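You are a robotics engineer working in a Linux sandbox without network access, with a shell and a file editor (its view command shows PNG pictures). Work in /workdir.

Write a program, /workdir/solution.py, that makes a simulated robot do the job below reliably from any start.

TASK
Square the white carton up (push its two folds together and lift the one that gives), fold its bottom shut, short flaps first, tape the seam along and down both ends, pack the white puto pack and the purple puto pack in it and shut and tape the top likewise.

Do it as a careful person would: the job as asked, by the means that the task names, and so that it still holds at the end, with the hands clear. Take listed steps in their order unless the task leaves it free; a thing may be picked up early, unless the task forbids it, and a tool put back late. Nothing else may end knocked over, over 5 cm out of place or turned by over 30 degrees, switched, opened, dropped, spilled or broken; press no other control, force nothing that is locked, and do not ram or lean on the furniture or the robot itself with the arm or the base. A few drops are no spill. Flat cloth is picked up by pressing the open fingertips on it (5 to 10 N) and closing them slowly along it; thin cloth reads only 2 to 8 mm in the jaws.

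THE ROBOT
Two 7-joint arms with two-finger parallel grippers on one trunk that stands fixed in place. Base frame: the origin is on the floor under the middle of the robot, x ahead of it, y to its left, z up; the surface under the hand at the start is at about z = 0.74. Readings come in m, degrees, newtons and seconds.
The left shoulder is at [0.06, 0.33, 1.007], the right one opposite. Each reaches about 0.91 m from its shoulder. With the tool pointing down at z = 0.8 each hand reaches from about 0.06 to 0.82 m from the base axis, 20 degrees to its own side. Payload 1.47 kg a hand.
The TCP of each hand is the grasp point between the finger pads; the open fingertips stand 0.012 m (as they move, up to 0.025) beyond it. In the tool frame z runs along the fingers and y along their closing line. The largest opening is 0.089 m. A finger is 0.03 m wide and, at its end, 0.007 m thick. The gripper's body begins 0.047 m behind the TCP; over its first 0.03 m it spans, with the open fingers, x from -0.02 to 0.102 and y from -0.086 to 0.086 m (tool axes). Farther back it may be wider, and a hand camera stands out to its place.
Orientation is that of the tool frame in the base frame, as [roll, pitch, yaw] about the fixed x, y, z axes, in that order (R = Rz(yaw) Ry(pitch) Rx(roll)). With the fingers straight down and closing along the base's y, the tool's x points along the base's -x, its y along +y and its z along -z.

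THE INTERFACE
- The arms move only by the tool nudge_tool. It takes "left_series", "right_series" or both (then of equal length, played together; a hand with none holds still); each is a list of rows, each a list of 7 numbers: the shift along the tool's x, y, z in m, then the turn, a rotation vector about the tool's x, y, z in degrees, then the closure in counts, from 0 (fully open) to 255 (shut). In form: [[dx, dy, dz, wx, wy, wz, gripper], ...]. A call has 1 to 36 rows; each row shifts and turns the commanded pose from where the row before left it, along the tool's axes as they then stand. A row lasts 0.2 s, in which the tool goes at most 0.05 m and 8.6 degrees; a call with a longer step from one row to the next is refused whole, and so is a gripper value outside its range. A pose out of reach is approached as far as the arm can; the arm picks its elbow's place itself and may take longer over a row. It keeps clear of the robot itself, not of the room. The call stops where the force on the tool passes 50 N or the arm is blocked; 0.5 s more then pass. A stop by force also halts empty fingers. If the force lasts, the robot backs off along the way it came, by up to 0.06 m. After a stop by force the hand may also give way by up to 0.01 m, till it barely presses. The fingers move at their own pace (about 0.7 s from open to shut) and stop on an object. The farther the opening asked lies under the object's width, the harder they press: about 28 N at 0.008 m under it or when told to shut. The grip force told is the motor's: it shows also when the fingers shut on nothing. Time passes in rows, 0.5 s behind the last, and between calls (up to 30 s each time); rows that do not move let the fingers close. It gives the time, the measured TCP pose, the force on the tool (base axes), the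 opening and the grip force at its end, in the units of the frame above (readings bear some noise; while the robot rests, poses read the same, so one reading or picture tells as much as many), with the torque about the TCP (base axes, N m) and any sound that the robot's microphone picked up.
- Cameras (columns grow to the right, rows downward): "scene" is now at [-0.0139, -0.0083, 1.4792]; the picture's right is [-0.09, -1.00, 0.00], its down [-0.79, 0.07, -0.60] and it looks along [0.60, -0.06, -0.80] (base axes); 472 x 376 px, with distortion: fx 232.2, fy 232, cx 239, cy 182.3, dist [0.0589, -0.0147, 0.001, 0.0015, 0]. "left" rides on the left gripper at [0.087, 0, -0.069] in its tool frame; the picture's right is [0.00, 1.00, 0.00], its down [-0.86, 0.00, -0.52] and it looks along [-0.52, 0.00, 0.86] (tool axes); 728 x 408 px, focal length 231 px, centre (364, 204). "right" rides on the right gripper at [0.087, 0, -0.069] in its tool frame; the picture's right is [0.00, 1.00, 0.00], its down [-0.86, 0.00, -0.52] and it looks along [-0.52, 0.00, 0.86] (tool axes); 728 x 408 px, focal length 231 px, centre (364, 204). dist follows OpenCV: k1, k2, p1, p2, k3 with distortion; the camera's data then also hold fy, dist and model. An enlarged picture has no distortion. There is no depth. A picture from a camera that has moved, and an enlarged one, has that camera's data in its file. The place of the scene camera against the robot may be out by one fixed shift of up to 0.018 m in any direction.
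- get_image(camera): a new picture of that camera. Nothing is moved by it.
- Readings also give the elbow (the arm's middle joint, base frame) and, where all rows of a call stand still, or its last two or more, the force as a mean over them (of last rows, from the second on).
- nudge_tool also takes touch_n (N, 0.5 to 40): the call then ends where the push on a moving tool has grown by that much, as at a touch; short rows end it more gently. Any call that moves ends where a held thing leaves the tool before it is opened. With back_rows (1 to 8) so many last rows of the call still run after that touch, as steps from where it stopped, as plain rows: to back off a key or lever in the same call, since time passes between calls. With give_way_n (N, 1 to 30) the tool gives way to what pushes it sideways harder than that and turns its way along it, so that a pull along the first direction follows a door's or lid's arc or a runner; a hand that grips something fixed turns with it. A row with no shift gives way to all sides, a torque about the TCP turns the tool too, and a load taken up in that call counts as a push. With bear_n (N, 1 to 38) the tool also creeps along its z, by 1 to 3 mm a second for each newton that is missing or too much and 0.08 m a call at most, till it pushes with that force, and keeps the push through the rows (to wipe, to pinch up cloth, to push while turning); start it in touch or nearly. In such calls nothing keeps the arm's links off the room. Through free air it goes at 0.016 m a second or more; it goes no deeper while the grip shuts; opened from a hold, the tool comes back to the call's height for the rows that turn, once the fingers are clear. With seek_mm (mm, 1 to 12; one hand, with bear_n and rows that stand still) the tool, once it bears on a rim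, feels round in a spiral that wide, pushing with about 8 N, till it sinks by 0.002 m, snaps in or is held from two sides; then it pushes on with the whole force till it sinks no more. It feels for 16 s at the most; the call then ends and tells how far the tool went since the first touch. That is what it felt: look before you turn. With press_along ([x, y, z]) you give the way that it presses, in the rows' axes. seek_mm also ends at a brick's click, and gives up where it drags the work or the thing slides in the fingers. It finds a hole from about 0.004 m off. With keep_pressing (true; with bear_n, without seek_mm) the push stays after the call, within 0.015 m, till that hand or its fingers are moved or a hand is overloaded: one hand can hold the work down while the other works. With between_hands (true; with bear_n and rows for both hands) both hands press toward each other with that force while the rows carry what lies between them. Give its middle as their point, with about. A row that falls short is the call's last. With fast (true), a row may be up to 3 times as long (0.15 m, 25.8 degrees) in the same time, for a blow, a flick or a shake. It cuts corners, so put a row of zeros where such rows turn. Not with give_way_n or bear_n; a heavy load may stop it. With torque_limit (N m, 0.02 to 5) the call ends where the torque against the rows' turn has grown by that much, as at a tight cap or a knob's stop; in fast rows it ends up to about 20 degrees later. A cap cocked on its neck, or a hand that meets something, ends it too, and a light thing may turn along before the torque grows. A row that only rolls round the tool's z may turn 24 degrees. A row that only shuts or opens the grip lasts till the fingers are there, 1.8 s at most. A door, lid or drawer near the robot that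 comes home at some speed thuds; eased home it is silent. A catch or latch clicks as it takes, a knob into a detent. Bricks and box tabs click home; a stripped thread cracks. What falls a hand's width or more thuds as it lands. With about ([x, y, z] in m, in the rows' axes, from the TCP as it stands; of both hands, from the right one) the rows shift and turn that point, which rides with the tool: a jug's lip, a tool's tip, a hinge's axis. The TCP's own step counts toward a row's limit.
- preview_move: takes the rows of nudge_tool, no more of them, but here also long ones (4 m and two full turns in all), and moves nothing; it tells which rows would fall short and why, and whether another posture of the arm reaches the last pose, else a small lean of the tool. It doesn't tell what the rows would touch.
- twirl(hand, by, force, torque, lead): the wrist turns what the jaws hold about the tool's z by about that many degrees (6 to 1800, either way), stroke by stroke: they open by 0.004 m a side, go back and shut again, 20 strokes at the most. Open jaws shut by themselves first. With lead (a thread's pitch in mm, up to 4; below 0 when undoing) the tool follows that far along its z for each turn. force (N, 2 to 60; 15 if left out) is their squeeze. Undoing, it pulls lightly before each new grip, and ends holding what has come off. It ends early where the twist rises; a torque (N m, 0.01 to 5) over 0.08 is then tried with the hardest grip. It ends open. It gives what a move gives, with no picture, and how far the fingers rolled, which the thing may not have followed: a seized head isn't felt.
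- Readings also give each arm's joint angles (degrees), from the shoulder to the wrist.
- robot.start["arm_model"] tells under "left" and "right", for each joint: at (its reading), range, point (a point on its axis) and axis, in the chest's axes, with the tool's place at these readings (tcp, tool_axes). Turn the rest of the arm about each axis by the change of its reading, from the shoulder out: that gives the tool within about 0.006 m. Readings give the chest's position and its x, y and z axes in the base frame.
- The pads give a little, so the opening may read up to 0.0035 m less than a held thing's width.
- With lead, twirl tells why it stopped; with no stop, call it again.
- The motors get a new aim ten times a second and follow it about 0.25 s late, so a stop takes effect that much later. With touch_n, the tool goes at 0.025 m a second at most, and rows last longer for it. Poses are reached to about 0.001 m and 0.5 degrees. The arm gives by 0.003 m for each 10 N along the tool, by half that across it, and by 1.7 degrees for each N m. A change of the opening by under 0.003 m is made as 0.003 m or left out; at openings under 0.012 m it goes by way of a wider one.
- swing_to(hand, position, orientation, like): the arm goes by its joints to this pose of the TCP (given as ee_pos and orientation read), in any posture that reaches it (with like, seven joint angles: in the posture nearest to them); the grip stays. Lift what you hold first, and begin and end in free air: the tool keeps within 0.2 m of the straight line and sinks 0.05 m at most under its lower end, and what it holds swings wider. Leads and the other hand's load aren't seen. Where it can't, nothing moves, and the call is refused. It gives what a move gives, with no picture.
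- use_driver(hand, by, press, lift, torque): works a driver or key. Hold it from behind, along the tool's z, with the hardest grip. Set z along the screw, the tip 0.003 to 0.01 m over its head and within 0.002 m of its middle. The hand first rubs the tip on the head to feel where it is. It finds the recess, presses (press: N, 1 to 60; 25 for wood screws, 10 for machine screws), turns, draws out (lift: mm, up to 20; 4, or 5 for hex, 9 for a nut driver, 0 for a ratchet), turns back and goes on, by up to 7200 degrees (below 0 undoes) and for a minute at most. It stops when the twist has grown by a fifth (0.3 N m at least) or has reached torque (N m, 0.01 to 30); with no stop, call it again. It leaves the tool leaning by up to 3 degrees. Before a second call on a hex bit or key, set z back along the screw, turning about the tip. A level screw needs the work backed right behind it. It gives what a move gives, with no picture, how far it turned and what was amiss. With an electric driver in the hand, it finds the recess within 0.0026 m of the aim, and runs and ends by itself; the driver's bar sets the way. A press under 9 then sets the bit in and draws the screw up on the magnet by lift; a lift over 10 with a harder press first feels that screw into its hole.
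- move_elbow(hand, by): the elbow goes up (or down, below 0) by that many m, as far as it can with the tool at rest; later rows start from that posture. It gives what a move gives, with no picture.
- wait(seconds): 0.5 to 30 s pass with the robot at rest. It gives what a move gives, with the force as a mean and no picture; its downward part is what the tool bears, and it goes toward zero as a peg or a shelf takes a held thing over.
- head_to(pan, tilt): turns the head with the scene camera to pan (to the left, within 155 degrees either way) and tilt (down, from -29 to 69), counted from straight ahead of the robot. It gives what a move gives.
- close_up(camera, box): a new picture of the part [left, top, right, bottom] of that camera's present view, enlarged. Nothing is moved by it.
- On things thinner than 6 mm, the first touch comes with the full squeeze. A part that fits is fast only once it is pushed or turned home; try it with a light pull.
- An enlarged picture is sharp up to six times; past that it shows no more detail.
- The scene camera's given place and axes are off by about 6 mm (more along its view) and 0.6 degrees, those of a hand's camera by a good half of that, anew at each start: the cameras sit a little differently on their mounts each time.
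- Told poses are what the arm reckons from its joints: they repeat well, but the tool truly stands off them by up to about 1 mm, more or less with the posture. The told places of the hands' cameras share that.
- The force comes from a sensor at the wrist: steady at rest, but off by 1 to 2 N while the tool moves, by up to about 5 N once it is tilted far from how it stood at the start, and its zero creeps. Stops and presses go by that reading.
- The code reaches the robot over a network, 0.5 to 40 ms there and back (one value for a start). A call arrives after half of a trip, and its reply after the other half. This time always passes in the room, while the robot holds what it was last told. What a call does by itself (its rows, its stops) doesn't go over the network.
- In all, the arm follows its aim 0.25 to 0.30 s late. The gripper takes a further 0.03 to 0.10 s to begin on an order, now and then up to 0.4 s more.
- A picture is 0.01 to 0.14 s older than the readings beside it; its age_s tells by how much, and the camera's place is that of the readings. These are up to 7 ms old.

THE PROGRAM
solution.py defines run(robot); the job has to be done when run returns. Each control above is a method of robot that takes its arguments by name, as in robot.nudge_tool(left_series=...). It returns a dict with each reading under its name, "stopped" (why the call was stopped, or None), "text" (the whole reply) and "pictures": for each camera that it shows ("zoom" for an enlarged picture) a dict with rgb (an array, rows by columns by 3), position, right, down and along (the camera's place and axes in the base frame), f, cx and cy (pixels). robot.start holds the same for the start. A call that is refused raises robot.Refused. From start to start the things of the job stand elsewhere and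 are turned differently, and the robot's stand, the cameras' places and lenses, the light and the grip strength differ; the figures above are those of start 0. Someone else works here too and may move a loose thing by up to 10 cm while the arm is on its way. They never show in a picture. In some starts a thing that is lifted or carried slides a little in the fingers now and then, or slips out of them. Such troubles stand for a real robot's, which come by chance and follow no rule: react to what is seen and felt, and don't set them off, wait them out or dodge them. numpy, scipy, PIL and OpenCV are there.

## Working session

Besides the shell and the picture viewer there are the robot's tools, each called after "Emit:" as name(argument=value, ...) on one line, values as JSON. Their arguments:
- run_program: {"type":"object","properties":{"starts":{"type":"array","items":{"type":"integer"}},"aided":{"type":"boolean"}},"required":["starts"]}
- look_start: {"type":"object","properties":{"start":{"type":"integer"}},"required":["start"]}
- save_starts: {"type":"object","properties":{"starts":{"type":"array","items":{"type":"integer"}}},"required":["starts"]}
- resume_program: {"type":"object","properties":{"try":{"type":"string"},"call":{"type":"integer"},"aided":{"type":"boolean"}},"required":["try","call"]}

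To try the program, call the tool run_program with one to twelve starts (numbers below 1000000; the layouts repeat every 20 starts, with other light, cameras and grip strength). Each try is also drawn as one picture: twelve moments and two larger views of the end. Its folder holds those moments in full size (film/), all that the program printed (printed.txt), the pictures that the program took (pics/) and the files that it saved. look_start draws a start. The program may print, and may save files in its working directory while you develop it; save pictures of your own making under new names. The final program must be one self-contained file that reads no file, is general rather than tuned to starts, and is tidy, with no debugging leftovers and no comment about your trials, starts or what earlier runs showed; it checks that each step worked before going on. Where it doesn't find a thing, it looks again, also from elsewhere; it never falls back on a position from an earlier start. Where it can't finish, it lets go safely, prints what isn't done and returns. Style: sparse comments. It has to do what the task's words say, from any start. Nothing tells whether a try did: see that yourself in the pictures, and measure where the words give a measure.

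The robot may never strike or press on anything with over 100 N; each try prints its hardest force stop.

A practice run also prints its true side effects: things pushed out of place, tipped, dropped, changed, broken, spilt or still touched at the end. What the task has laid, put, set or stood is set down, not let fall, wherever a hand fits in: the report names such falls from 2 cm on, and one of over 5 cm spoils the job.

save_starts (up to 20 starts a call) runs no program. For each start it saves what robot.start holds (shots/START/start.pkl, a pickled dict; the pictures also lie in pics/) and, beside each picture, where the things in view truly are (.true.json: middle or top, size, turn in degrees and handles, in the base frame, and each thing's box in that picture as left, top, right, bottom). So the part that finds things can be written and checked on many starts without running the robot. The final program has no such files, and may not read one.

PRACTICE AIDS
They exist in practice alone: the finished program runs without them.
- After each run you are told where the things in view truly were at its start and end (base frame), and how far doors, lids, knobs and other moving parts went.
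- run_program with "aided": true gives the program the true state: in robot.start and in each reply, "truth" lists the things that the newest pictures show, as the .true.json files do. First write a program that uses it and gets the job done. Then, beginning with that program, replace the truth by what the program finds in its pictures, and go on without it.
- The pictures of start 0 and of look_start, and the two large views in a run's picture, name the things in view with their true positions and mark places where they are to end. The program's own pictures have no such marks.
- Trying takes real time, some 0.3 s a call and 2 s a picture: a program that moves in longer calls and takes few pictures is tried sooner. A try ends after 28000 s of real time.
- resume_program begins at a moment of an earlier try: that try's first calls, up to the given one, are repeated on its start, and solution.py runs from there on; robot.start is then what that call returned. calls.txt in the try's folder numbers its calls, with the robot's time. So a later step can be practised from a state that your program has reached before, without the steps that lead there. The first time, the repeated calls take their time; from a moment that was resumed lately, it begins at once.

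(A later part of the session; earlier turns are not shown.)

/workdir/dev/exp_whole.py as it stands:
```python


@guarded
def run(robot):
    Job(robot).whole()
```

```bash
cd /workdir && cat dev/src/c_job.py
```

```text
PACKS = ("white", "purple")
ROLLER = vec(0.1415, -0.0505, 0.030)      # in the gun's frame: x to the nose, z off its plate
HANDLE = vec(-0.058, -0.017, 0.0294)
END, TAIL = 0.113, 0.051
WALL, TOP = 6.0, 7.0                      # the roller's press in N
TAPING_POSTURE, BRACING_POSTURE = (46, -54, -28, 140, -38, 48, -156), (-22, 100, 100, 85, -50, 72, -68)
FORWARD = frame(-Z, X)                    # tool down, its camera on the far side
TAKEN, HELD = turn(Y, -40) @ FORWARD, turn(Y, -46.5) @ FORWARD


def by_tip(point, R, *grip, tip=TIP):
    return (point - tip * R[:, 2], R, *grip)


def leaning(out, lean, x):
    """The tool pointing down with its body leaning towards out."""
    return frame(-cos(lean) * Z - sin(lean) * out, x)


class Job:
    def __init__(self, robot):
        self.hands = Hands(robot)
        self.eyes = Eyes(robot, self.hands)
        self.home = self.carrying = None

    # ---- looking

    def watch_pose(self, h, at):
        out = SIDE[h] * Y
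        return vec(at[0], max(at[1], -0.16), 1.08) + 0.26 * out, leaning(out, 15, out), 0

    def look(self):
        self.hands.travel({h: [self.watch_pose(h, self.box.centre)] for h in HANDS})
        self.box = self.eyes.carton(self.box)
        return self.box

    def approach(self, paths):
        self.hands.travel(paths)
        if self.eyes.moved(self.box):
            raise Trouble("the carton has been moved")

    def survey(self):
        self.hands.shift({h: (1.12 - self.hands.aim[h][0][2]) * Z for h in HANDS})
        self.hands.travel({h: [self.watch_pose(h, (0.42, -0.08))] for h in HANDS})
        self.flat, self.packs, self.gun = self.eyes.survey()
        self.spot = vec(np.clip(self.flat[0][0] - 0.02, 0.41, 0.50), -0.16, TABLE)
        self.bench = vec(min(self.spot[0], 0.48), -0.09, TABLE)
        (x, y, _), yaw = self.gun
        self.stand = vec(np.clip(x, 0.49, 0.56), min(y, max(y - 0.07, -0.5)), TABLE), 5.0

    # ---- the packs

    def take_pack(self, name, height, offset=0.0):
        """Grips a pack with the TCP that high over its foot; returns the tool's axes."""
        hands = self.hands
        for _ in range(4):
            centre, yaw = self.packs[name]
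            R = frame(-Z, heading(wrap(yaw - 20, 180) + 20))
            hands.travel({"left": [(centre + 0.17 * Z, R, 0), (centre + height * Z, R)]})
            self.packs[name] = self.eyes.pack(name, self.packs[name])
            if np.linalg.norm(self.packs[name][0] - centre) < 0.015:
                break
        centre, yaw = self.packs[name]
        R = frame(-Z, heading(wrap(yaw - 20, 180) + 20))
        grasp = centre + height * Z - offset * R[:, 0]
        hands.go("left", (centre + 0.08 * Z, R))
        if hands.go("left", (grasp + 0.01 * Z, R), (grasp, R), touch=5, step=0.005):
            raise Trouble(f"a finger came down on the {name} pack")
        hands.close("left", 125)
        if abs(hands.gap("left") - 0.055) > 0.005:
            raise Trouble(f"missed the {name} pack")
        hands.load["left"], self.held_at = name, height
        return R

    def set_pack(self, to):
        hands, name = self.hands, self.hands.load["left"]
        p, R = hands.aim["left"]
        high = max(p[2], TABLE + self.held_at + 0.07)
        hands.go("left", (vec(*p[:2], high), R), (vec(*to[:2], high), FORWARD), (to + (self.held_at + 0.02) * Z, FORWARD))
        hands.go("left", (to + (self.held_at - 0.004) * Z, FORWARD), touch=2.5, step=0.005)
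        hands.load["left"] = None
        hands.close("left", 0)
        hands.shift({"left": 0.14 * Z})
        self.packs[name] = (to, 0.0)

    def park(self, name, y):
        self.take_pack(name, 0.031)
        self.set_pack(vec(self.bench[0] - 0.03, y, TABLE))

    def pack(self, name, side):
        """Lowers a pack beside a long wall, rolled and weaving so that the gripper passes between the flaps."""
        hands, box = self.hands, self.look()
        R = self.take_pack(name, 0.053, 0.012)
        out = side * box.far
        rolled = leaning(-out, 18, -box.left)
        edge = box.centre + 0.006 * Z + 0.0165 * out + 0.012 * box.left
        low = edge + 0.028 * (cos(18) * out + sin(18) * Z) - 0.053 * rolled[:, 2]
        way = [(low + up * Z - inward * out, rolled)
               for up, inward in ((0.2, 0.007), (0.075, 0.007), (0.06, 0.014), (0.03, 0.014), (0.018, 0.002), (-0.001, 0))]
        hands.go("left", (hands.aim["left"][0] + 0.2 * Z, R))
        self.approach({"left": way})
        hands.go("left", *way[1:], touch=6, step=0.005)
        if hands.pose("left")[0][2] > low[2] + 0.02:
            hands.go("left", way[1], way[0], step=0.015)
            raise Trouble(f"the {name} pack caught on its way in")
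        hands.load["left"] = None
        hands.close("left", closure(0.064))
        hands.shift({"left": 0.008 * Z})
        # The lower finger pushes the pack against the wall while the other passes over its lid.
        hands.close("left", closure(0.033))
        if hands.gap("left") > 0.04:
            hands.close("left", closure(0.064))
        hands.go("left", way[3], way[2], way[0], step=0.015)

    # ---- squaring

    def slide_flat(self):
        """Drags the flat carton under two fingertips until it lies square in front of the robot."""
        hands, (centre, yaw) = self.hands, self.flat
        place, swivel = self.bench - 0.03 * Y, wrap(-90 - yaw)

        def at(h, s, z):
            line = heading(yaw + np.clip(swivel / 2, -25, 25) + swivel * np.clip(1.4 * s - 0.4, 0, 1))
            middle = centre + (place - centre) * min(1, 1.6 * s) - 0.0005 * abs(swivel) * sin(180 * s) * X
            return by_tip(middle - SIDE[h] * 0.11 * line + z * Z, leaning(-SIDE[h] * line, 8, np.cross(Z, line)), 255)

        stages = np.linspace(0, 1, 13)
        hands.travel({h: [at(h, 0, 0.15)] + [at(h, s, 0.01) for s in stages[::2]] for h in HANDS})
        self.flat = self.eyes.flat(self.flat)
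        if np.linalg.norm(self.flat[0] - centre) > 0.015:
            raise Trouble("the flat carton has been moved")
        hands.move({h: [at(h, 0, 0.018)] for h in HANDS})
        height = {}
        for h in HANDS:
            if not hands.go(h, at(h, 0, 0.002), touch=2.5, step=0.002):
                raise Trouble("the flat carton isn't under the fingers")
            height[h] = hands.aim[h][0][2] - at(h, 0, 0)[0][2] - 0.002
        hands.move({h: [at(h, 0, height[h])] for h in HANDS})
        hands.move({h: [at(h, s, height[h]) for s in stages] for h in HANDS}, step=0.012, twist=3)
        hands.move({h: [at(h, 1, 0.12)] for h in HANDS})
        hands.travel({h: [self.watch_pose(h, place)] for h in HANDS})
        self.flat = self.eyes.flat((place, -90.0))

    def square(self):
        hands = self.hands
        centre, yaw = self.flat
        u = heading(yaw)
        v = np.cross(Z, u)

        def finger(h, point, lean):
            return by_tip(point, leaning(-SIDE[h] * u, lean, v), 255)

        lean = {"left": 8, "right": 10}
        beside = {h: centre - SIDE[h] * 0.203 * u for h in HANDS}
        hands.travel({h: [finger(h, beside[h] + z * Z, lean[h]) for z in (0.12, 0)] for h in HANDS})
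        self.flat = self.eyes.flat(self.flat)
        if np.linalg.norm(self.flat[0] - centre) > 0.012:
            raise Trouble("the flat carton has been moved")
        hands.move({h: [finger(h, beside[h] + 0.008 * Z, lean[h])] for h in HANDS})
        for h in HANDS:
            hands.shift({h: -0.014 * Z}, touch=3, step=0.002)
        hands.shift({"left": 0.012 * u + 0.0003 * Z, "right": 0.0055 * Z}, step=0.004)
        if not hands.shift({"right": -0.03 * u}, touch=4, step=0.002):
            raise Trouble("the flat carton isn't between the fingers")
        (stop, Rl), (start, Rr) = hands.aim["left"], hands.aim["right"]
        toe = stop + TIP * Rl[:, 2]

        def fold(angle, press):
            return start + 0.15 * ((cos(angle) - cos(2)) * u + (sin(angle) - sin(2)) * Z) - press * (cos(angle) * u + sin(angle) * Z), Rr

        hands.go("right", fold(2, 0.004), fold(7, 0.006), fold(8, 0.011), step=0.003)
        self.eyes.peek()
        arc = ((15, 0.010, 8), (25, 0.007, 8), (40, 0.004, 8), (55, 0.003, 18), (70, 0.002, 27), (82, 0.002, 35), (92, 0.003, 41))
        hands.move({"right": [fold(a, press) for a, press, _ in arc],
                    "left": [finger("left", toe + 0.008 * (sin(tilt) - sin(8)) * Z, tilt) for *_, tilt in arc]}, step=0.008, twist=3)
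        self.eyes.peek()
        press = 0.003
        while hands.force("right")[2] < 7:
            press += 0.001
            if press > 0.012:
                raise Trouble("the carton's fold slipped off the finger")
            hands.go("right", fold(92, press))
        hands.shift({"left": -0.04 * u + 0.02 * Z}, step=0.01)
        hands.shift({"left": -0.14 * u + 0.16 * Z})
        hands.go("right", *[fold(a, press) for a in range(96, 121, 4)], step=0.006)
        hands.go("right", *[fold(a, press) for a in (125, 130, 135, 140, 145)], step=0.002, touch=5)
        self.eyes.peek()
        hands.wait(8)
        hands.go("right", *[fold(a, -0.002) for a in (130, 120, 110, 100, 90, 80)], step=0.008)
        hands.shift({"right": 0.03 * u + 0.08 * Z})
        self.box = Box(centre - 0.075 * u, yaw + 90, "lying")

    # ---- turning over

    def carry(self, stance, place):
        """Squeezes the carton by its ends and brings it to the place; for a new stance its near side turns up."""
        hands, box, after = self.hands, self.look(), Box(place, 0.0, stance)
        roll = 90 * (stance != box.stance)
        if not roll and np.linalg.norm(box.centre - place) < 0.012 and abs(box.yaw) < 4:
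            return
        lifted = max(box.height, after.height) + (0.055 if roll else 0.002)
        middle = box.centre + (box.height + 0.008) * Z - (0.015 if roll and stance == "upright" else 0) * box.far
        aim = turn(box.left, -0.37 * roll) @ -Z

        def pinch(h, half, up=0.0):
            out = SIDE[h] * box.left
            R = frame(cos(42) * aim - sin(42) * out, out)
            return middle + half * out + up * Z - R @ vec(-0.014, 0, 0.0238), R, 110

        def carried(pose, s, height):
            R = turn(Z, -box.yaw * s) @ turn(box.left, roll * s)
            centre = box.centre + s * (after.centre - box.centre) + height * Z
            return centre + R @ (pose[0] - box.centre - box.height * Z), R @ pose[1]

        stages = np.linspace(0, 1, 16)
        self.approach({h: [pinch(h, 0.18, 0.16), pinch(h, 0.15, 0.04), pinch(h, 0.125)]
                       + [carried(pinch(h, 0.11), s, lifted) for s in stages[::3]] for h in HANDS})
        hands.move({h: [pinch(h, 0.15, 0.04), pinch(h, 0.13)] for h in HANDS})
        if not hands.move({h: [pinch(h, 0.10)] for h in HANDS}, touch=3, step=0.003):
            raise Trouble("the carton isn't between the hands")
        hands.shift({h: -0.0035 * SIDE[h] * box.left for h in HANDS})
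        held = dict(hands.aim)
        over = min(lifted, after.height + 0.008)
        hands.move({h: [carried(held[h], s, lifted) for s in stages] + [carried(held[h], 1, over)] for h in HANDS},
                   step=0.02, twist=6.1)
        hands.move({h: [carried(held[h], 1, after.height - (0.006 if roll else 0))] for h in HANDS}, touch=2, step=0.002)
        hands.shift({h: 0.012 * SIDE[h] * after.left for h in HANDS}, step=0.004)
        hands.shift({h: 0.04 * SIDE[h] * after.left + 0.14 * Z for h in HANDS})
        self.box = after

    # ---- flaps

    def fold_short(self):
        hands, box = self.hands, self.look()

        def finger(h, angle, clear=0.0, reach=0.048):
            out = SIDE[h] * box.left
            R = leaning(out, 15, out)
            normal, along = cos(angle) * out + sin(angle) * Z, cos(angle) * Z - sin(angle) * out
            hinge = box.top + 0.1115 * out - 0.003 * Z
            return by_tip(hinge + reach * along + normal * (0.0015 + clear + 0.016 * abs(R[:, 0] @ normal)), R, 255)

        self.approach({h: [finger(h, 0, 0.03, 0.11), finger(h, 120)] for h in HANDS})
        hands.move({h: [finger(h, 0, 0.025)] for h in HANDS})
        hands.move({h: [finger(h, a) for a in range(0, 121, 10)] for h in HANDS}, step=0.008)
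        hands.wait(8)
        hands.move({h: [finger(h, a) for a in (105, 90, 75, 60)] for h in HANDS}, step=0.01)
        hands.shift({h: 0.1 * Z + 0.03 * SIDE[h] * box.left for h in HANDS})

    def on_edge(self, out, angle, press, lean, aside=0.0):
        """The shut fingertips bearing on a long flap's free edge."""
        box = self.box
        R = leaning(out, lean, -box.far)
        edge = box.top + 0.0765 * out + 0.0755 * (cos(angle) * Z - sin(angle) * out)
        return by_tip(edge + aside * out + press * R[:, 2], R, 255)

    def fold_near(self):
        hands, box = self.hands, self.look()
        R = leaning(box.far, 10, box.far)
        hold = lambda z, aside=0.0: by_tip(box.top + 0.028 * box.far + aside * box.left + z * Z, R, 0, tip=0.0123)
        edge = lambda angle, press: self.on_edge(-box.far, angle, press, 25)
        self.approach({"left": [hold(0.12, 0.2), hold(0.055), hold(0)], "right": [edge(0, -0.05), edge(88, 0)]})
        hands.move({"left": [hold(0.055, 0.08), hold(0.05)], "right": [edge(0, -0.03), edge(0, -0.012)]})
        hands.go("left", hold(-0.011), step=0.01)
        hands.go("right", edge(0, 0.003), step=0.004)
        hands.go("right", *[edge(a, 0.003) for a in range(5, 31, 5)], step=0.004)
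        self.eyes.peek()
        hands.go("left", hold(0.055), hold(0.06, 0.1), hold(0.12, 0.24))
        hands.go("right", *[edge(a, 0.003) for a in (36, 42, 50, 60, 70, 80)], step=0.007)
        hands.wait(4)
        hands.go("right", *[edge(a, -0.002) for a in (70, 55, 40)], step=0.012)
        hands.shift({"right": 0.09 * Z})

    def fold_far(self):
        hands, box = self.hands, self.look()
        edge = lambda angle, press: self.on_edge(box.far, angle, press, 3, 0.004)
        self.approach({"right": [edge(0, -0.05), edge(88, 0)]})
        hands.go("right", edge(0, -0.012))
        hands.go("right", edge(0, 0.003), step=0.004)
        hands.go("right", *[edge(a, 0.003) for a in range(5, 86, 8)], step=0.006)
        hands.wait(4)
        hands.go("right", *[edge(a, -0.002) for a in (70, 55, 40)], step=0.012)
        hands.shift({"right": 0.09 * Z})

    # ---- the tape gun

    def gun_pose(self, tool, up=0.0, place=None):
        centre, yaw = place or self.gun
        return centre + turn(Z, yaw) @ HANDLE + up * Z, turn(Z, yaw) @ tool

    def carry_pose(self):
        return vec(self.spot[0], self.spot[1] - 0.15, 1.17), HELD

    def grip_gun(self, tool, *onward):
        hands = self.hands
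        for _ in range(4):
            hands.travel({"right": [(*self.gun_pose(tool, 0.17), 130), self.gun_pose(tool), *onward]})
            expected, self.gun = self.gun, self.eyes.gun(self.gun)
            if np.linalg.norm(self.gun[0] - expected[0]) < 0.015:
                break
        hands.go("right", self.gun_pose(tool, 0.055))
        if hands.go("right", self.gun_pose(tool), step=0.005, touch=6):
            raise Trouble("a finger came down on the tape gun")
        hands.close("right", 255)
        if abs(hands.gap("right") - 0.021) > 0.005:
            raise Trouble("missed the tape gun's handle")
        hands.load["right"], self.home = "gun", self.home or self.gun

    def leave_gun(self):
        hands = self.hands
        hands.load["right"] = None
        hands.close("right", 130)
        hands.shift({"right": -0.05 * hands.aim["right"][1][:, 2] + 0.01 * Z}, step=0.015)
        hands.shift({"right": 0.2 * Z})

    def slide_gun(self, place):
        """Slides the gun over the table by its handle."""
        if np.linalg.norm(place[0] - self.gun[0]) < 0.015 and abs(wrap(place[1] - self.gun[1])) < 8:
            return
        self.grip_gun(FORWARD, self.gun_pose(FORWARD, 0, place))
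        self.hands.go("right", self.gun_pose(FORWARD, 0.001, place), step=0.012, twist=3)
        self.leave_gun()
        self.gun = place

    def take_gun(self):
        self.grip_gun(TAKEN, self.gun_pose(TAKEN, 0.3), self.carry_pose())
        self.carrying = None
        self.hands.go("right", self.gun_pose(TAKEN, 0.3), self.carry_pose())
        self.carrying = self.hands.joints("right")
        self.eyes.gun_in_hand()

    def put_gun(self):
        hands, self.gun = self.hands, self.stand
        hands.swing("right", *self.carry_pose(), self.carrying)
        self.eyes.gun_in_hand()
        hands.go("right", self.gun_pose(TAKEN, 0.3), self.gun_pose(HELD, 0.06), self.gun_pose(HELD, 0.03))
        hands.go("right", self.gun_pose(HELD, -0.004), touch=3, step=0.003)
        self.leave_gun()

    # ---- taping

    def roller_at(self, along, up, tilt):
        """The roller's middle over the seam; the handle tilts from upright towards the left."""
        box = self.box
        G = frame(-box.far, -sin(tilt) * box.left - cos(tilt) * Z)
        return box.face + along * box.left + up * Z + self.bias - G @ (ROLLER - HANDLE), G @ HELD

    def pressing(self, along, up, tilt, facing, force):
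        """The roller pressed on a point of the seam that faces so many degrees up from the left."""
        normal, limp = vec(cos(facing), sin(facing)), vec(cos(tilt - 9.5), -sin(tilt - 9.5))
        give = force * (0.0005 * normal + 0.0012 * limp * (limp @ normal))
        return self.roller_at(*(vec(along, up) + 0.012 * normal - give), tilt)

    def roll(self, *stops, step=0.006):
        """Rolls through the stops and sets the press right at the last."""
        hands, (*_, tilt, facing, force) = self.hands, stops[-1]
        normal = cos(facing) * self.box.left + sin(facing) * Z
        give = 0.0005 + 0.0012 * cos(facing + tilt - 9.5) ** 2
        for _ in range(8):
            hands.go("right", *[self.pressing(*stop) for stop in stops], step=step, twist=4)
            lack = force - hands.force("right") @ normal
            if abs(lack) < 1.2:
                return
            self.bias, stops = self.bias - normal * np.clip(lack * give, -0.005, 0.005), stops[-1:]
        raise Trouble("the roller doesn't bear on the carton")

    def tape_first_end(self):
        hands, box = self.hands, self.box
        R = leaning(box.left, 11, box.left)
        hold = lambda z: by_tip(box.face + 0.03 * box.left + z * Z, R, 82, tip=0.021)
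        self.approach({"left": [hold(0.12), hold(0)]})
        hands.go("left", hold(0.06))
        hands.go("left", hold(0), step=0.01)
        hands.bear("left", -Z, 13, 0.6)
        self.bias = np.zeros(3)
        start = self.roller_at(-END - 0.035, 0.06, -2)
        hands.swing("right", *start, hands.arms["right"].solve(np.radians(TAPING_POSTURE), *start, 0 * Z))
        self.eyes.gun_in_hand()
        hands.go("right", self.roller_at(-END - 0.03, -TAIL, -2))
        hands.tare("right")
        self.roll((-END, -TAIL, -2, 180, WALL), step=0.004)
        self.roll((-END, -0.03, -2, 180, WALL))
        self.roll((-END, -0.008, -2, 180, WALL))
        corner = [(-END + 0.001, 0, -2, facing, WALL) for facing in (180, 150, 120, 90)]
        self.roll(*corner, (-END + 0.009, 0, -2, 90, TOP), step=0.003)
        self.roll((-0.08, 0, -2, 90, TOP))
        self.roll((-0.055, 0, -2, 90, TOP))
        self.eyes.peek()
        hands.shift({"left": 0.07 * Z + 0.03 * box.left})

    def tape_second_end(self):
        hands, box = self.hands, self.box
        out = heading(box.yaw + 55)
        R = leaning(out, 60, -out)
        hold = lambda z: by_tip(box.face + 0.045 * box.far + 0.035 * box.left + (z + 0.014) * Z, R, 255)
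        aside = hold(0.07)[0] + 0.02 * box.far + 0.06 * box.left, R, 255
        ready = vec(aside[0][0], 0.18, 1.1), R, 255
        arm = hands.arms["left"]
        q = arm.solve(np.radians(BRACING_POSTURE), *hold(0)[:2], Y - 0.2 * Z)
        hands.go("left", (ready[0] - 0.05 * X, hands.aim["left"][1], 255))
        hands.swing("left", *ready[:2], arm.follow(q, [aside, ready])[0])
        for along, tilt in ((-0.025, 9), (0.005, 20), (0.035, 30), (0.065, 40), (0.095, 50)):
            self.roll((along, 0, tilt, 90, TOP), step=0.012)
        hands.go("left", aside, hold(0.03), hold(0.008))
        hands.tare("left")
        hands.bear("left", -Z, 13, 0.7)
        self.roll((END - 0.003, 0, 50, 90, TOP))
        hands.go("right", self.roller_at(END + 0.018, 0.011, 50), step=0.005)
        # The wall's rim would jam the roller, so the tape is dabbed on past it.
        for up in (-0.003, -0.011, -0.02):
            hands.go("right", self.roller_at(END + 0.018, up, 50), step=0.005)
            self.roll((END, up, 50, 0, WALL), step=0.004)
            if up > -0.02:
                hands.go("right", self.roller_at(END + 0.018, up, 50), step=0.005)
        self.roll((END, -0.036, 50, 0, WALL))
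        self.roll((END, -TAIL, 50, 0, WALL))
        for tilt, back in ((42, 0), (38, 0.002), (34, 0.005), (30, 0.008)):
            hands.go("right", self.pressing(END + back, -TAIL, tilt, 0, WALL), twist=3)
            if hands.heard("snap"):
                break
        hands.go("right", self.roller_at(END + 0.035, -TAIL, 36), step=0.006)
        self.eyes.peek()
        hands.go("left", hold(0.03), aside, ready)
        hands.go("right", self.roller_at(END + 0.04, 0.06, 32), self.roller_at(0, 0.06, 10), self.roller_at(-END - 0.035, 0.06, -2))

    def tape(self):
        self.carry(self.box.stance, self.spot)
        self.look()
        self.take_gun()
        self.tape_first_end()
        self.tape_second_end()
        self.taped = True
        self.put_gun()

    # ---- the whole job

    def back_off(self):
        """Lifts the hands clear and puts down what they still hold."""
        hands = self.hands
        if abs(hands.gap("right") - 0.021) > 0.005:
            hands.load["right"] = None
        if abs(hands.gap("left") - 0.055) > 0.005:
            hands.load["left"] = None
        for h in HANDS:
            if not hands.load[h]:
                hands.shift({h: -0.03 * hands.aim[h][1][:, 2]}, step=0.01)
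                hands.shift({h: max(0, 1.08 - hands.aim[h][0][2]) * Z + 0.03 * SIDE[h] * Y})
        if hands.load["left"]:
            self.set_pack(self.packs[hands.load["left"]][0])
        if hands.load["right"]:
            self.put_gun()

    def attempt(self, step, *how):
        for left in (3, 2, 1, 0):
            try:
                return step(*how)
            except Trouble as why:
                print(f"{step.__name__}: {why}")
                self.back_off()
                if step == self.tape and self.taped:
                    return
                if not left:
                    raise

    def shut(self):
        self.taped = False
        for step in (self.fold_short, self.fold_near, self.fold_far, self.tape):
            self.attempt(step)

    def whole(self):
        self.attempt(self.survey)
        self.attempt(self.slide_gun, self.stand)
        for name, y in zip(sorted(PACKS, key=lambda n: -self.packs[n][0][1]), (0.48, 0.34)):
            self.attempt(self.park, name, y)
        self.attempt(self.slide_flat)
        self.attempt(self.square)
        self.attempt(self.carry, "inverted", self.bench)
        self.shut()
        self.attempt(self.carry, "lying", self.bench)
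        self.attempt(self.carry, "upright", self.bench)
        self.attempt(self.pack, "white", 1)
        self.attempt(self.pack, "purple", -1)
        self.shut()
        self.attempt(self.slide_gun, self.home)
        self.look()
```

```bash
cd /workdir && cat dev/src/b_see.py; cat dev/data.py dev/vt.py
```

```text
# ---- pictures

WOOD = vec(0.25, 0.24)                    # hues as (ln R/G, ln G/B)
HUES = np.array([(0.03, 0.06), (0.75, 0.09), (0.75, 0.09), (0.41, 0.62), (0.32, -0.5), (0.14, 0.5)])
CARD, HUB, RED, AMBER, PURPLE, YELLOW, LIGHT, OTHER = range(8)


class View:
    """A camera's picture as maps: how much each pixel is of each hue, and how light."""

    def __init__(self, picture, shift=0):
        self.origin = vec(*picture["position"]) + shift
        self.axes = np.array([picture["right"], picture["down"], picture["along"]], float)
        self.lens = picture["f"], picture.get("fy", picture["f"]), picture["cx"], picture["cy"]
        self.distortion = picture.get("dist", (0, 0))[:2]
        log = np.log(cv2.GaussianBlur(np.float32(picture["rgb"]), (0, 0), 0.8) + 6)
        a, b = log[..., 0] - log[..., 1] - WOOD[0], log[..., 1] - log[..., 2] - WOOD[1]
        lit = np.clip(2 * (log.max(2) - 3), 0, 1)
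        self.maps = [np.float32(lit * np.clip(np.minimum(a * u + b * v, 1) - abs(a * v - b * u), 0, 1))
                     for u, v in (HUES - WOOD) / ((HUES - WOOD) ** 2).sum(1, keepdims=True)] + [log[..., 1]]
        self.reddish = a - b > 0.2
        self.maps[YELLOW] = np.minimum(2 * cv2.GaussianBlur(self.maps[YELLOW], (0, 0), 2), 1)

    def read(self, layer, points, shifts=np.zeros((1, 3))):
        """The map at the points (columns) under each shift (rows); NaN outside the picture."""
        x, y, z = np.float32(self.axes @ shifts.T)[:, :, None] + np.float32(self.axes @ (points - self.origin).T)[:, None]
        z = np.maximum(z, 0.01)
        x, y = x / z, y / z
        (fx, fy, cx, cy), (k1, k2) = self.lens, self.distortion
        r2 = np.minimum(x * x + y * y, 3)
        bulge = 1 + k1 * r2 + k2 * r2 * r2
        return cv2.remap(self.maps[layer], np.float32(cx + fx * bulge * x), np.float32(cy + fy * bulge * y),
                         cv2.INTER_LINEAR, borderValue=np.nan)

    def hub(self, normal):
        """The middle of the gun's red hub if it faces that way, and by how much it is then out of round."""
        outlines = cv2.findContours(np.uint8(self.reddish), cv2.RETR_EXTERNAL, cv2.CHAIN_APPROX_NONE)[0]
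        rim = max(outlines, key=lambda o: cv2.contourArea(o) ** 2 / len(o) ** 2, default=np.zeros((0, 1, 2)))[:, 0]
        rim = rim[rim[:, 1] > 1]
        if len(rim) < 150:
            return None, np.inf
        rays = np.c_[(rim - self.lens[2:]) / self.lens[:2], np.ones(len(rim))] @ self.axes
        plane = frame(normal, self.axes[0])
        flat = (rays / -(rays @ normal)[:, None]) @ plane[:, :2]
        middle = np.linalg.lstsq(np.c_[2 * flat, np.ones(len(flat))], (flat ** 2).sum(1), rcond=None)[0][:2]
        radii = np.linalg.norm(flat - middle, axis=1)
        return self.origin + 0.038 / radii.mean() * plane @ vec(*middle, -1), radii.std() / radii.mean()


class Prism:
    """A convex outline (anticlockwise) drawn out from low to high, as a part of a thing's shape."""

    def __init__(self, hue, outline, low, high, axes=np.eye(3), origin=np.zeros(3)):
        foot, top = (origin + np.c_[outline, np.full(len(outline), z)] @ axes.T for z in (low, high))
        sides = np.cross(np.roll(foot, -1, 0) - foot, axes[:, 2])
        self.hue = hue
        self.normals = np.vstack([sides / np.linalg.norm(sides, axis=1, keepdims=True), -axes[:, 2], axes[:, 2]])
        self.bounds = (self.normals * np.vstack([foot, foot[0], top[0]])).sum(1)
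        self.edges = np.vstack([foot, top, foot]), np.vstack([np.roll(foot, -1, 0), np.roll(top, -1, 0), top])

    def cast(self, eye, rays):
        """How far along each ray it is met, and its normal there."""
        facing = rays @ self.normals.T + 1e-12
        reach = (self.bounds - self.normals @ eye) / facing
        entry = np.where(facing < 0, reach, 0)
        met = entry.max(1) < np.where(facing > 0, reach, np.inf).min(1)
        return np.where(met, entry.max(1), np.inf), self.normals[entry.argmax(1)]


def oblong(x0, x1, y0, y1):
    return np.array([(x0, y0), (x1, y0), (x1, y1), (x0, y1)])


def disc(x, y, radius, corners=16):
    return vec(x, y) + radius * np.array([heading(360 * i / corners)[:2] for i in range(corners)])


class Probes:
    """Pairs of points astride the edges of a shape as a camera sees it, with the hues that they should show."""

    def __init__(self, shape, eye, astride, spacing, parts=None):
        starts, ends = (np.vstack([part.edges[i] for part in parts or shape]) for i in (0, 1))
        counts = np.int32(np.cumsum(np.linalg.norm(ends - starts, axis=1)) / spacing)
        counts = np.diff(np.r_[0, counts])
        edge = np.repeat(np.arange(len(counts)), counts)
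        points = starts[edge] + np.concatenate([(np.arange(n) + 0.5) / max(n, 1) for n in counts])[:, None] * (ends - starts)[edge]
        across = np.cross((ends - starts)[edge], points - eye)
        across *= astride / np.linalg.norm(across, axis=1, keepdims=True)
        one = np.vstack([points + across, points - across])
        other = np.roll(one, len(points), 0)
        depths, normals = map(np.array, zip(*(part.cast(eye, one - eye) for part in shape)))
        first, depth = depths.argmin(0), depths.min(0)
        hue = np.where(depth < np.inf, np.array([part.hue for part in shape])[first], OTHER)
        normal = normals[first, np.arange(len(one))]
        border = hue != np.roll(hue, len(points))
        crease = ((normal * np.roll(normal, len(points), 0)).sum(1) < 0.9) | (np.roll(depth, len(points)) > depth + 0.04)
        self.borders = [(h, one[border & (hue == h)], other[border & (hue == h)]) for h in set(hue[border]) - {OTHER}]
        self.fills = [(h, one[~border & (hue == h)][::4]) for h in set(hue[~border]) - {OTHER}]
        marked = (border | crease) & (hue != OTHER)
        self.marks = one[marked], other[marked]

    def score(self, view, R, shifts, shading):
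        """How well the picture shows them when turned by R and shifted, from 0 to about 1."""
        read = lambda layer, points: view.read(layer, points @ R.T, shifts)
        if not self.borders:
            return 0.0
        fit = np.prod([np.maximum(np.nan_to_num(np.tanh(1.5 * (read(h, inner) - read(h, outer)))).mean(1), 0) + 0.01
                       for h, inner, outer in self.borders], 0) ** (1 / len(self.borders))
        if shading:
            steps = np.tanh(5 * abs(read(LIGHT, self.marks[0]) - read(LIGHT, self.marks[1])))
            fit = (1 - shading) * fit + shading * np.nan_to_num(steps).mean(1)
        if self.fills:
            fit = fit * np.nan_to_num(np.hstack([read(h, points) for h, points in self.fills]), nan=0.7).mean(1)
        return fit


def match(shape, views, at, yaw, reach, swivel, stance=np.eye(3), plane=np.eye(3), shading=0.0):
    """The best (score, place, yaw) of a shape that slides and swivels in a plane around the given ones."""
    ticks = np.linspace(-reach, reach, 2 * int(np.clip(reach / 0.01, 4, 15)) + 1)
    pitch = ticks[1] - ticks[0]
    shifts = at + np.array([(x, y, 0) for x in ticks for y in ticks]) @ plane.T
    yaws = yaw + np.linspace(-swivel, swivel, 2 * int(np.clip(swivel / 6, 3, 30)) + 1)
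    scores = np.zeros((len(yaws), len(shifts)))
    for view in views:
        astride = max(0.9 * pitch, 1.5 * np.linalg.norm(view.origin - at) / view.lens[0])
        for i, angle in enumerate(yaws):
            R = plane @ turn(Z, angle) @ stance
            if i == 0 or swivel > 10:
                middle = R if swivel > 10 else plane @ turn(Z, yaw) @ stance
                probes = Probes(shape, middle.T @ (view.origin - at), astride, 3 * astride)
            scores[i] += probes.score(view, R, shifts, shading) / len(views)
    weights = np.maximum(scores - 0.9 * scores.max(), 0) ** 2
    i, j = np.unravel_index(scores.argmax(), scores.shape)
    weights *= (abs(np.arange(len(yaws)) - i) < 3)[:, None] & (np.linalg.norm(shifts - shifts[j], axis=1) < 2.5 * pitch)
    weights[i, j] += 1e-9
    return scores[i, j], weights.sum(0) @ shifts / weights.sum(), weights.sum(1) @ yaws / weights.sum()


# ---- shapes

GUN = [Prism(RED, oblong(-0.152, -0.026, -0.028, -0.006), 0.014, 0.044),
       Prism(AMBER, disc(0.035, 0.011, 0.055, 20), 0.005, 0.05),
       Prism(HUB, disc(0.035, 0.011, 0.038, 20), 0.004, 0.051),
       Prism(OTHER, np.array([(-0.041, -0.031), (0.142, -0.057), (0.147, -0.046), (0.064, 0.025), (-0.041, 0.025)]), 0, 0.003)]


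def pack_shape(hue):
    buns = (-0.072, -0.024, 0.024, 0.072)
    return ([Prism(CARD, oblong(-0.099, 0.099, -0.029, 0.029), 0, 0.015)]
            + [Prism(hue, disc(x, 0, 0.023, 10), 0.02, 0.024) for x in buns]
            + [Prism(YELLOW, disc(x, 0, 0.008, 6), 0.039, 0.04) for x in buns if hue == CARD])


def carton_shape(stance, front=(0, 0, 0, 0), back=0, skew=90):
    """Walls, back flaps, front flaps; each near, right, far, left when the front end is up."""
    upright = stance != "lying"
    axis, across = (Z, X) if upright else (-X, Z)
    rise = 0.153 * (sin(skew) * across - cos(skew) * Y)
    middle = (Box.HEIGHTS[stance] if upright else rise[2] / 2 + 0.0015) * Z
    corners = [middle + side * 0.1115 * Y + level * rise / 2 for side, level in ((1, -1), (-1, -1), (-1, 1), (1, 1))]
    walls, ends = [], {-1: [], 1: []}
    for a, b, angle in zip(corners, np.roll(corners, -1, 0), front):
        along, half = unit(b - a), np.linalg.norm(b - a) / 2
        inward = np.cross(along, axis) * np.sign(np.cross(along, axis) @ (middle - a))
        panel = lambda way, origin, start, stop, trim: Prism(CARD, oblong(start, stop, trim - half, half - trim), -0.0015, 0.0015,
                                                             np.column_stack([way, along, np.cross(way, along)]), origin)
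        walls.append(panel(axis, (a + b) / 2, -0.05, 0.05, 0))
        for end, fold in ((-1, back), (1, angle)):
            hinge = (a + b) / 2 + end * (0.05 if half > 0.1 else 0.047) * axis
            ends[end].append(panel(cos(fold) * end * axis + sin(fold) * inward, hinge, 0, 0.0755, 0.002))
    return walls + ends[-1] + ends[1]


def refine(shape, view, at, yaw, **how):
    fit = 0, at, yaw
    for reach, swivel, shading in ((0.028, 9, 0.1), (0.01, 4, 0.3), (0.004, 1.5, 0.5)):
        fit = match(shape, [view], *fit[1:], reach, swivel, shading=shading, **how)
    return fit


def search(shape, views, xs, ys, swivel, **how):
    """The best match on the table within 0.15 m of any of these places."""
    return max((match(shape, views, vec(x, y, TABLE), 0, 0.15, swivel, **how) for x in xs for y in ys), key=lambda fit: fit[0])
import sys,pickle,glob,cv2,numpy as np,re
sys.path.insert(0,'/workdir/dev')
from looks import load,sheet
def files(pat='*'):
    return sorted(f for p in pat.split(',') for f in glob.glob(f'/workdir/runs/{p}*/look*.pkl'))
_IDX='/workdir/dev/idx.pkl'
def index(pat='*'):
    try: I=pickle.load(open(_IDX,'rb'))
    except Exception: I={}
    n=len(I)
    for f in files(pat):
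        if f not in I:
            d=pickle.load(open(f,'rb')); I[f]=dict(label=d['label'],where=d['where'].split(':')[0],stance=d['prior'][2] if d['prior'] and len(d['prior'])==3 else None)
    if len(I)>n: pickle.dump(I,open(_IDX,'wb'))
    return {f:I[f] for f in files(pat)}
def pick(label,pat='*',**k):
    return [f for f,i in index(pat).items() if re.match(label,i['label']) and all(i[a]==b for a,b in k.items())]
def name(f): return f.split('/')[-2].replace('_start','.')+'#'+f[-7:-4].lstrip('0')
def byname(n):
    a,b=n.split('#'); return f"/workdir/runs/{a.replace('.','_start')}/look{int(b):03d}.pkl"
def C(L,n): return np.array(L['truth'][n]['centre'])
def flat(L):
    a,b=C(L,'white carton left wall'),C(L,'white carton back wall'); u=(b-a)*[1,1,0]; u/=np.linalg.norm(u); c=a+.111*u; c[2]=.74
    return c,np.degrees(np.arctan2(u[1],u[0]))
def box(L):
    a,b=C(L,'white carton left wall'),C(L,'white carton right wall'); d=a-b
    if d[1]<0: d=-d
    return (a+b)/2,np.degrees(np.arctan2(d[1],d[0]))-90
# offline vision tests: exec motion + see
import sys,time,numpy as np
from data import *
exec(open('/workdir/dev/src/a_motion.py').read()); exec(open('/workdir/dev/src/b_see.py').read())
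class Box: HEIGHTS = {"lying": 0.078, "inverted": 0.1255, "upright": 0.0515}
np.set_printoptions(precision=3,suppress=True,linewidth=170)
def views(L,cams=None): return {k:View(p) for k,p in L['pics'].items() if not cams or k in cams}
def flaps(L,stance):
    T=L['truth']; end='bottom' if stance=='inverted' else 'top'
    g=lambda s: T.get(f'white carton {s} {end} flap',{}).get('now',0)
    n,f=('front','back') if stance=='inverted' else ('back','front')
    return (g(n),g('right'),g(f),g('left'))
def draw(L,k,shape,at,R,astride=.003):
    import cam
    p={a:(np.array(v) if isinstance(v,(list,tuple)) else v) for a,v in L['pics'][k].items()}; im=p['rgb'].copy()
    P=Probes(shape,R.T@(p['position']-at),astride,.006)
    for pts,col in [((P.marks[0]+P.marks[1])/2,(0,0,255))]+[((a+b)/2,(0,255,0)) for h,a,b in P.borders]:
        for u,v in cam.proj(p,pts@R.T+at): cv2.circle(im,(int(u+.5),int(v+.5)),0,col,-1)
    return im
def stats(name,E):
    E=np.array(E); print(name,len(E),'mean',E.mean(0),'sd',E.std(0),'max',abs(E).max(0),'min',E.min(0)[-1])
```

```bash
cd /workdir && cp dev/exp_whole.py dev/exp.py; for f in t2 t3 t4 t7; do echo "#### $f"; cat dev/$f.py; done; echo '#### fake'; cat dev/fake.py; echo '### looks'; cat dev/looks.py; echo '### ev'; cat dev/ev.sh; echo '### lg'; cat dev/lg.py
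```

```text
#### t2
from vt import *
from multiprocessing import Pool
def one(f):
    rng=np.random.default_rng(abs(hash(name(f)))%9999)
    L=load(f); st=L['prior'][2]; T=L['truth']
    if not {'white carton left wall','white carton right wall'}<=L['fresh']: return
    c,y=box(L)
    if abs(c[2]-.74-Box.HEIGHTS[st])>.004: return
    c[2]=.74
    if st!='lying' and 'white carton' in L['fresh']: y=wrap(T['white carton']['yaw']+90,180)
    taped=T.get('white carton front bottom flap',{}).get('now',0)>80
    fl=flaps(L,st) if st!='lying' else (0,0,0,0)
    sh=carton_shape(st,fl,90*(taped and st!='inverted')); V=views(L)
    d=rng.uniform(-.07,.07,3)*[1,1,0]
    r=match(sh,list(V.values()),c+d,y+rng.uniform(-20,20),.15,36); o=[r[0],*(r[1]-c)[:2]*1000,r[2]-y]
    for k in ('left','right','scene'):
        q=match(sh,[V[k]],r[1],r[2],.016,6,shading=.4); q=match(sh,[V[k]],q[1],q[2],.005,2,shading=.5); o+=[q[0],*(q[1]-c)[:2]*1000,q[2]-y]
    return name(f),st,o
if __name__=='__main__':
    fs=pick('carton','057,058,059')
    with Pool(2) as P: R=[r for r in P.map(one,fs) if r]
    pickle.dump(R,open('t2.pkl','wb'))
    A=np.array([r[2] for r in R]); print(len(A)); print('coarse score',np.percentile(A[:,0],[0,5,50,100]),'maxerr',abs(A[:,1:4]).max(0))
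    for r in R:
        if max(abs(r[2][1]),abs(r[2][2]))>20 or r[2][0]<.2: print(r[0],r[1],np.round(r[2],2))
    for run in sorted({r[0].split('#')[0] for r in R}):
        B=np.array([r[2] for r in R if r[0].startswith(run+'#')]); f=lambda i:f"{B[:,i].mean():5.1f}±{B[:,i].std():.1f}"
        print(run,len(B),'L',f(5),f(6),f(7),'R',f(9),f(10),f(11),'S',f(13),f(14))
    M=(A[:,5:8]+A[:,9:12])/2; print('mean of hands: sd',M.std(0),'bias',M.mean(0),'max',abs(M).max(0))
#### t3
from vt import *
from multiprocessing import Pool
HUE={'white':CARD,'purple':PURPLE}
def one(f):
    L=load(f); V=views(L); T=L['truth']; o=[name(f)]; vs=list(V.values()); t=time.time()
    e=lambda r,c,y,per: f"{r[0]:.2f} {(r[1][0]-c[0])*1000:3.0f} {(r[1][1]-c[1])*1000:3.0f} {wrap(r[2]-y,per):4.1f}"
    c,y=flat(L); sh=carton_shape('lying',skew=2)
    F={k:refine(sh,V[k],c,y+90) for k in V}
    V['scene'].origin+=(F['left'][1]+F['right'][1])/2-F['scene'][1]
    for n in HUE:
        r=search(pack_shape(HUE[n]),vs,(.36,.64),(-.1,.18,.46),90); g=T[n+' puto pack']; o+=['|',n[0],e(r,g['centre'],g['yaw'],180)]
    r=search(GUN,vs,(.36,.64),(-.6,-.32),180); g=T['red tape gun']; o+=['| G',e(r,g['centre'],g['yaw'],360),f'{time.time()-t:.0f}s']
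    return ' '.join(o)
if __name__=='__main__':
    with Pool(2) as P: print('\n'.join(P.map(one,pick('survey','057_start20,057_start23,058,059'))))
#### t4
from vt import *
from multiprocessing import Pool
HUE={'white':CARD,'purple':PURPLE}
FLIP=np.diag([1.,-1,-1])
def one(f):
    rng=np.random.default_rng(len(f)+int(f[-7:-4]))
    L=load(f); V=list(views(L).values()); T=L['truth']; n=L['label'].split()[-1]
    g=T['red tape gun' if n=='gun' else n+' puto pack']; c=vec(*g['centre'][:2],.74); y=g['yaw']
    if g.get('tilt',0)>5: return
    sh,per=(GUN,360) if n=='gun' else (pack_shape(HUE[n]),180)
    r=match(sh,V,c+rng.uniform(-.08,.08,3)*[1,1,0],rng.uniform(-90,90),.15,per/2); r=match(sh,V,r[1],r[2],.06,10); q=refine(sh,V[0],r[1],r[2])
    R=turn(Z,wrap(y-20,180)+20); e=R.T@(q[1]-c)*1000
    fp=max((refine(sh,V[0],*match(sh,V,c+d,0,.15,per/2)[1:]) for d in (vec(0,.25,0),vec(0,-.25,0))),key=lambda a:a[0]*(np.linalg.norm(a[1]-c)>.12))
    return name(f),n,[r[0],q[0],e[0],e[1],wrap(q[2]-y,per),fp[0]]
if __name__=='__main__':
    with Pool(2) as P: R=[r for r in P.map(one,pick('pack white','058,059')) if r]
    for n in ('white',):
        A=np.array([r[2] for r in R if r[1]==n]); print(n,len(A),'\n min',A.min(0),'\n med',np.median(A,0),'\n max',A.max(0),'\n sd',A.std(0))
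    for r in R:
        if max(map(abs,r[2][2:5]))>8: print(r[0],r[1],np.round(r[2],2))
#### t7
from vt import *
from multiprocessing import Pool
HANDLE = vec(-0.058, -0.017, 0.0294); FORWARD = frame(-Z, X); HELD=turn(Y, -46.5) @ FORWARD
SIDEWAYS=turn(X,90)
def one(f):
    L=load(f); V=View(L['pics']['right']); g=L['truth']['red tape gun']; n=L['now']
    if abs(n['right_finger_gap']-.022)>.004: return
    p=vec(*n['right_ee_pos']); Rt=Rotation.from_euler('xyz',n['right_orientation'],degrees=True).as_matrix(); G=Rt@HELD.T
    a=min(np.arange(-30,30,.5),key=lambda a:V.hub(G@turn(Y,-a)@Z)[1]); hub,s=V.hub(G@turn(Y,-a)@Z)
    R=G@turn(Y,-a); c=hub-R@vec(.035,.011,.051-.029); d=G.T@(c-p)+HANDLE-[0,0,.029]
    t=G.T@(vec(*g['centre'])-p)+HANDLE-[0,0,.029]
    flat=abs(G[2,2])>.7; tp=g['tilt']*np.sign(t[2]) if flat else 90-g['tilt']
    return name(f),[s,*(d-t)*1000,a,tp]
if __name__=='__main__':
    with Pool(2) as P: R=[r for r in P.map(one,pick('held','057,058,059')) if r]
    A=np.array([r[1] for r in R]); print(A[:,0].max(),np.median(A[:,0]),A[:,1:4].mean(0),A[:,1:4].std(0))
    for run in sorted({r[0].split('#')[0] for r in R}):
        B=np.array([r[1] for r in R if r[0].startswith(run+'#')]); f=lambda v:' '.join(f'{x:3.0f}' for x in v)
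        print(run,'pitch',' '.join(f'{x:4.1f}' for x in B[:,4]),'| true',f(B[:,5]),'| e',B[:,1:4].mean(0).round(1),B[:,1:4].std(0).round(1))
#### fake
"""Kinematic stand-in for the robot, to catch errors and reach problems offline."""
import sys,pickle,json,glob,numpy as np
sys.path.insert(0,'/workdir'); sys.path.insert(0,'/workdir/dev')
import solution as M
from scipy.spatial.transform import Rotation as Rot
import ik3
from lay import truth
class Fake:
    class Refused(Exception): pass
    def __init__(s,n):
        s.start=pickle.load(open(f'/workdir/shots/{n}/start.pkl','rb')); s.T=truth(n); s.start['truth']=list(s.T.values())
        s.arm={h:M.Arm(s.start['arm_model'][h],np.array([0,0,1.007])) for h in M.HANDS}
        s.q={h:np.radians(s.start[h+'_joint angles']) for h in M.HANDS}; s.g={h:0 for h in M.HANDS}; s.t=0; s.worst={}
        s.cmd={h:s.arm[h].chain(s.q[h])[:2] for h in M.HANDS}; s.wall=-0.62 if 'red tape gun' not in s.T else max(-.82,s.T['red tape gun']['centre'][1]-.21)
    def note(s,k,v):
        w=M._where().split(':')[0]; 
        if v[0]<s.worst.get((w,k),(9e9,))[0]: s.worst[w,k]=(*v,M._where())
    def check(s):
        for h in M.HANDS:
            m,j=ik3.margin(h,s.q[h][None]); s.note('lim',(m,h,j)); s.note('clr',(*ik3.clear(h,s.q[h],s.wall),h))
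        a,b=(ik3.caps(h,s.q[h]) for h in M.HANDS)
        s.note('arms',min((ik3.segd(*a[i][:2],*b[k][:2])-a[i][2]-b[k][2],i,k) for i in a for k in b))
    def reply(s,stopped=None):
        r=dict(stopped=stopped,time=s.t,text='')
        for h in M.HANDS:
            p,R=s.arm[h].chain(s.q[h])[:2]; gap=0.0887*(1-s.g[h]/255)
            if s.g[h]==125: gap=.055
            if s.g[h]==255 and h=='right': gap=.021
            r.update({h+'_ee_pos':p,h+'_orientation':Rot.from_matrix(R).as_euler('xyz',degrees=True),h+'_wrist_force':[0,0,8*(M._where().startswith('square') and h=='right' and p[2]<.93 and p[2]>.895)],h+'_finger_gap':gap,h+'_joint angles':np.degrees(s.q[h]),h+'_grip_force':0,h+'_elbow':s.arm[h].chain(s.q[h])[2][3]})
        return r
    def nudge_tool(s,touch_n=None,**k):
        if M._where().startswith(('take_pack','grip_gun','pack:')): touch_n=None
        n=len(next(iter(k.values()))); assert 1<=n<=36
        for i in range(int(n*0.55) if touch_n else n):
            for h in M.HANDS:
                if h+'_series' in k:
                    r=np.array(k[h+'_series'][i]); assert np.linalg.norm(r[:3])<=.05 and np.linalg.norm(r[3:6])<=8.6 and 0<=r[6]<=255
                    p,R=s.cmd[h]; s.cmd[h]=(p+R@r[:3],R@Rot.from_rotvec(r[3:6],degrees=True).as_matrix()); s.g[h]=r[6]
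                    for _ in range(3): s.q[h]=np.clip(s.q[h]+s.arm[h].step(s.q[h],*s.cmd[h])[0],*s.arm[h].limits.T)
            s.t+=.2
            if i%3==2 or i==n-1: s.check()
        s.t+=.5
        return s.reply('the force on the tool changed by as much as was asked' if touch_n else None)
    def swing_to(s,hand,position,orientation,like):
        s.cmd[hand]=(np.array(position),Rot.from_euler('xyz',orientation,degrees=True).as_matrix()); q0=s.q[hand]
        for a in np.linspace(0,1,8): s.q[hand]=q0+a*(np.radians(like)-q0); s.check()
        s.t+=4; return s.reply()
    def wait(s,seconds): s.t+=seconds; return s.reply()
    def get_image(s,camera): return {}
    def close_up(s,camera,box): return {}
def whole(j): j.whole()
if __name__=='__main__':
    import io,contextlib
    G={1:(.56,-.49,2),3:(.36,-.40,0),5:(.45,-.57,15),12:(.48,-.55,20),15:(.55,-.50,12)}
    M.Eyes.carton=lambda s,old,*a:old
    M.Eyes.gun_in_hand=lambda s:None
    M.Eyes.shots=lambda *a:None
    M.Job.roll=lambda s,*st,step=.006:s.hands.go('right',*[s.pressing(*x) for x in st],step=step,twist=4)
    M.Eyes.flat=lambda s,old:old
    M.Job.attempt=lambda s,f,*a:f(*a)
    M.Hands.bear=lambda *a:None
    M.Eyes.gun=lambda s,old:old
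    M.Eyes.pack=lambda s,n,old:old
    for n in map(int,sys.argv[1:]):
        r=Fake(n)
        if 'red tape gun' not in r.T: r.start['truth'].append(dict(name='red tape gun',centre=G[n][:2],yaw=G[n][2])); r.wall=G[n][1]-.21
        o=io.StringIO()
        with contextlib.redirect_stdout(o):
            try: whole(M.Job(r)); e=''
            except M.Trouble as x: e=str(x)+' | '+o.getvalue().splitlines()[-1]
        open(f'/tmp/fake{n}.txt','w').write(o.getvalue())
        print(n,f'{r.t:.0f}s',o.getvalue().count('SW'),'swings',e,[(k[1],round(float(v[0]),3),*v[1:]) for k,v in r.worst.items() if v[0]<{'lim':8,'clr':.015,'arms':.015}[k[1]]],flush=True)
### looks
import sys,pickle,glob,cv2,numpy as np
def load(f):
    d=pickle.load(open(f,'rb'))
    for p in d['pics'].values(): p['rgb']=cv2.imdecode(p['rgb'],1)
    return d
def sheet(ims,cols,w,out='/workdir/dev/m.png'):
    ims=[(cv2.resize(i,(w,int(i.shape[0]*w/i.shape[1])),interpolation=cv2.INTER_AREA if w<i.shape[1] else cv2.INTER_CUBIC),t) for i,t in ims]
    H=max(i.shape[0] for i,_ in ims); M=np.zeros(((len(ims)+cols-1)//cols*H,cols*w,3),np.uint8)
    for k,(i,t) in enumerate(ims):
        i=np.ascontiguousarray(i[...,::-1]); cv2.putText(i,t,(3,14),0,0.5,(0,255,255),1); M[k//cols*H:k//cols*H+i.shape[0],k%cols*w:k%cols*w+w]=i
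    cv2.imwrite(out,M)
if __name__=='__main__':
    d=sorted(glob.glob(f'/workdir/runs/*{sys.argv[1]}'))[-1]
    if len(sys.argv)==2:
        for f in sorted(glob.glob(d+'/look*.pkl')):
            L=pickle.load(open(f,'rb')); print(f[-7:-4],L['label'],round(L['now']['time']),end='; ')
    else:
        ims=[]
        for a in sys.argv[4:]:
            n,c=a.rstrip('lrs'),a.lstrip('0123456789') or 'lrs'; L=load(f'{d}/look{int(n):03d}.pkl')
            ims+=[(p['rgb'],f"{n} {L['label']} {k}") for k,p in L['pics'].items() if k[0] in c]
        sheet(ims,int(sys.argv[2]),int(sys.argv[3]))
### ev
#!/bin/bash
# ev.sh RUN[_startN] [width]: troubles, sounds and in-hand poses of each start
case $1 in *_*) P=/workdir/runs/$1;; *) P="/workdir/runs/$1_start*";; esac
for d in $P; do echo "== ${d##*/}"; grep -E "^[a-z_]+: |heard: [^r]|held \[|STALE|^solution.Trouble|^Trouble" $d/log.txt | sed 's/ q\[[^]]*\]//; s/\b0\./\./g; s/ [rl]\[[^]]*\]//; s/!! heard://; s/  */ /g; s/; the commanded pose.*//; s/stopped in row [0-9]* //; s/ e\[[^]]*\]//' | cut -c1-${2:-110} | tr '\n' ';' | sed 's/; held/ H/g'; echo; done
### lg
import sys,glob,re
# lg.py START PATTERN [n]: compact log lines
d=sorted(glob.glob(f'/workdir/runs/*_start{sys.argv[1]}'))[-1]
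L=[re.sub(r' q\[[^]]*\]','',l.rstrip()) for l in open(d+'/log.txt')]
out=[];keep=False
for l in L:
    if re.match(r'\d+ ',l): keep=bool(re.search(sys.argv[2],l))
    if l.startswith(('Traceback','  File','During')) : keep=False
    if keep and l.strip():
        l=re.sub(r'\b0\.(\d)',r'.\1',l).replace('heard: ','').replace('tape_','').replace('_end','').replace(' (right hand)','').replace(' (left hand)','').replace(' lw=90 rw=90','')
        l=re.sub(r'stops so far[^|]*','',l)
        if l.startswith('    ') and out: out[-1]+=' <'+l.strip()+'>'
        else: out.append(l[:int(sys.argv[4]) if len(sys.argv)>4 else 150].rstrip())
print('\n'.join(out[-int(sys.argv[3]) if len(sys.argv)>3 else 0:]))
```

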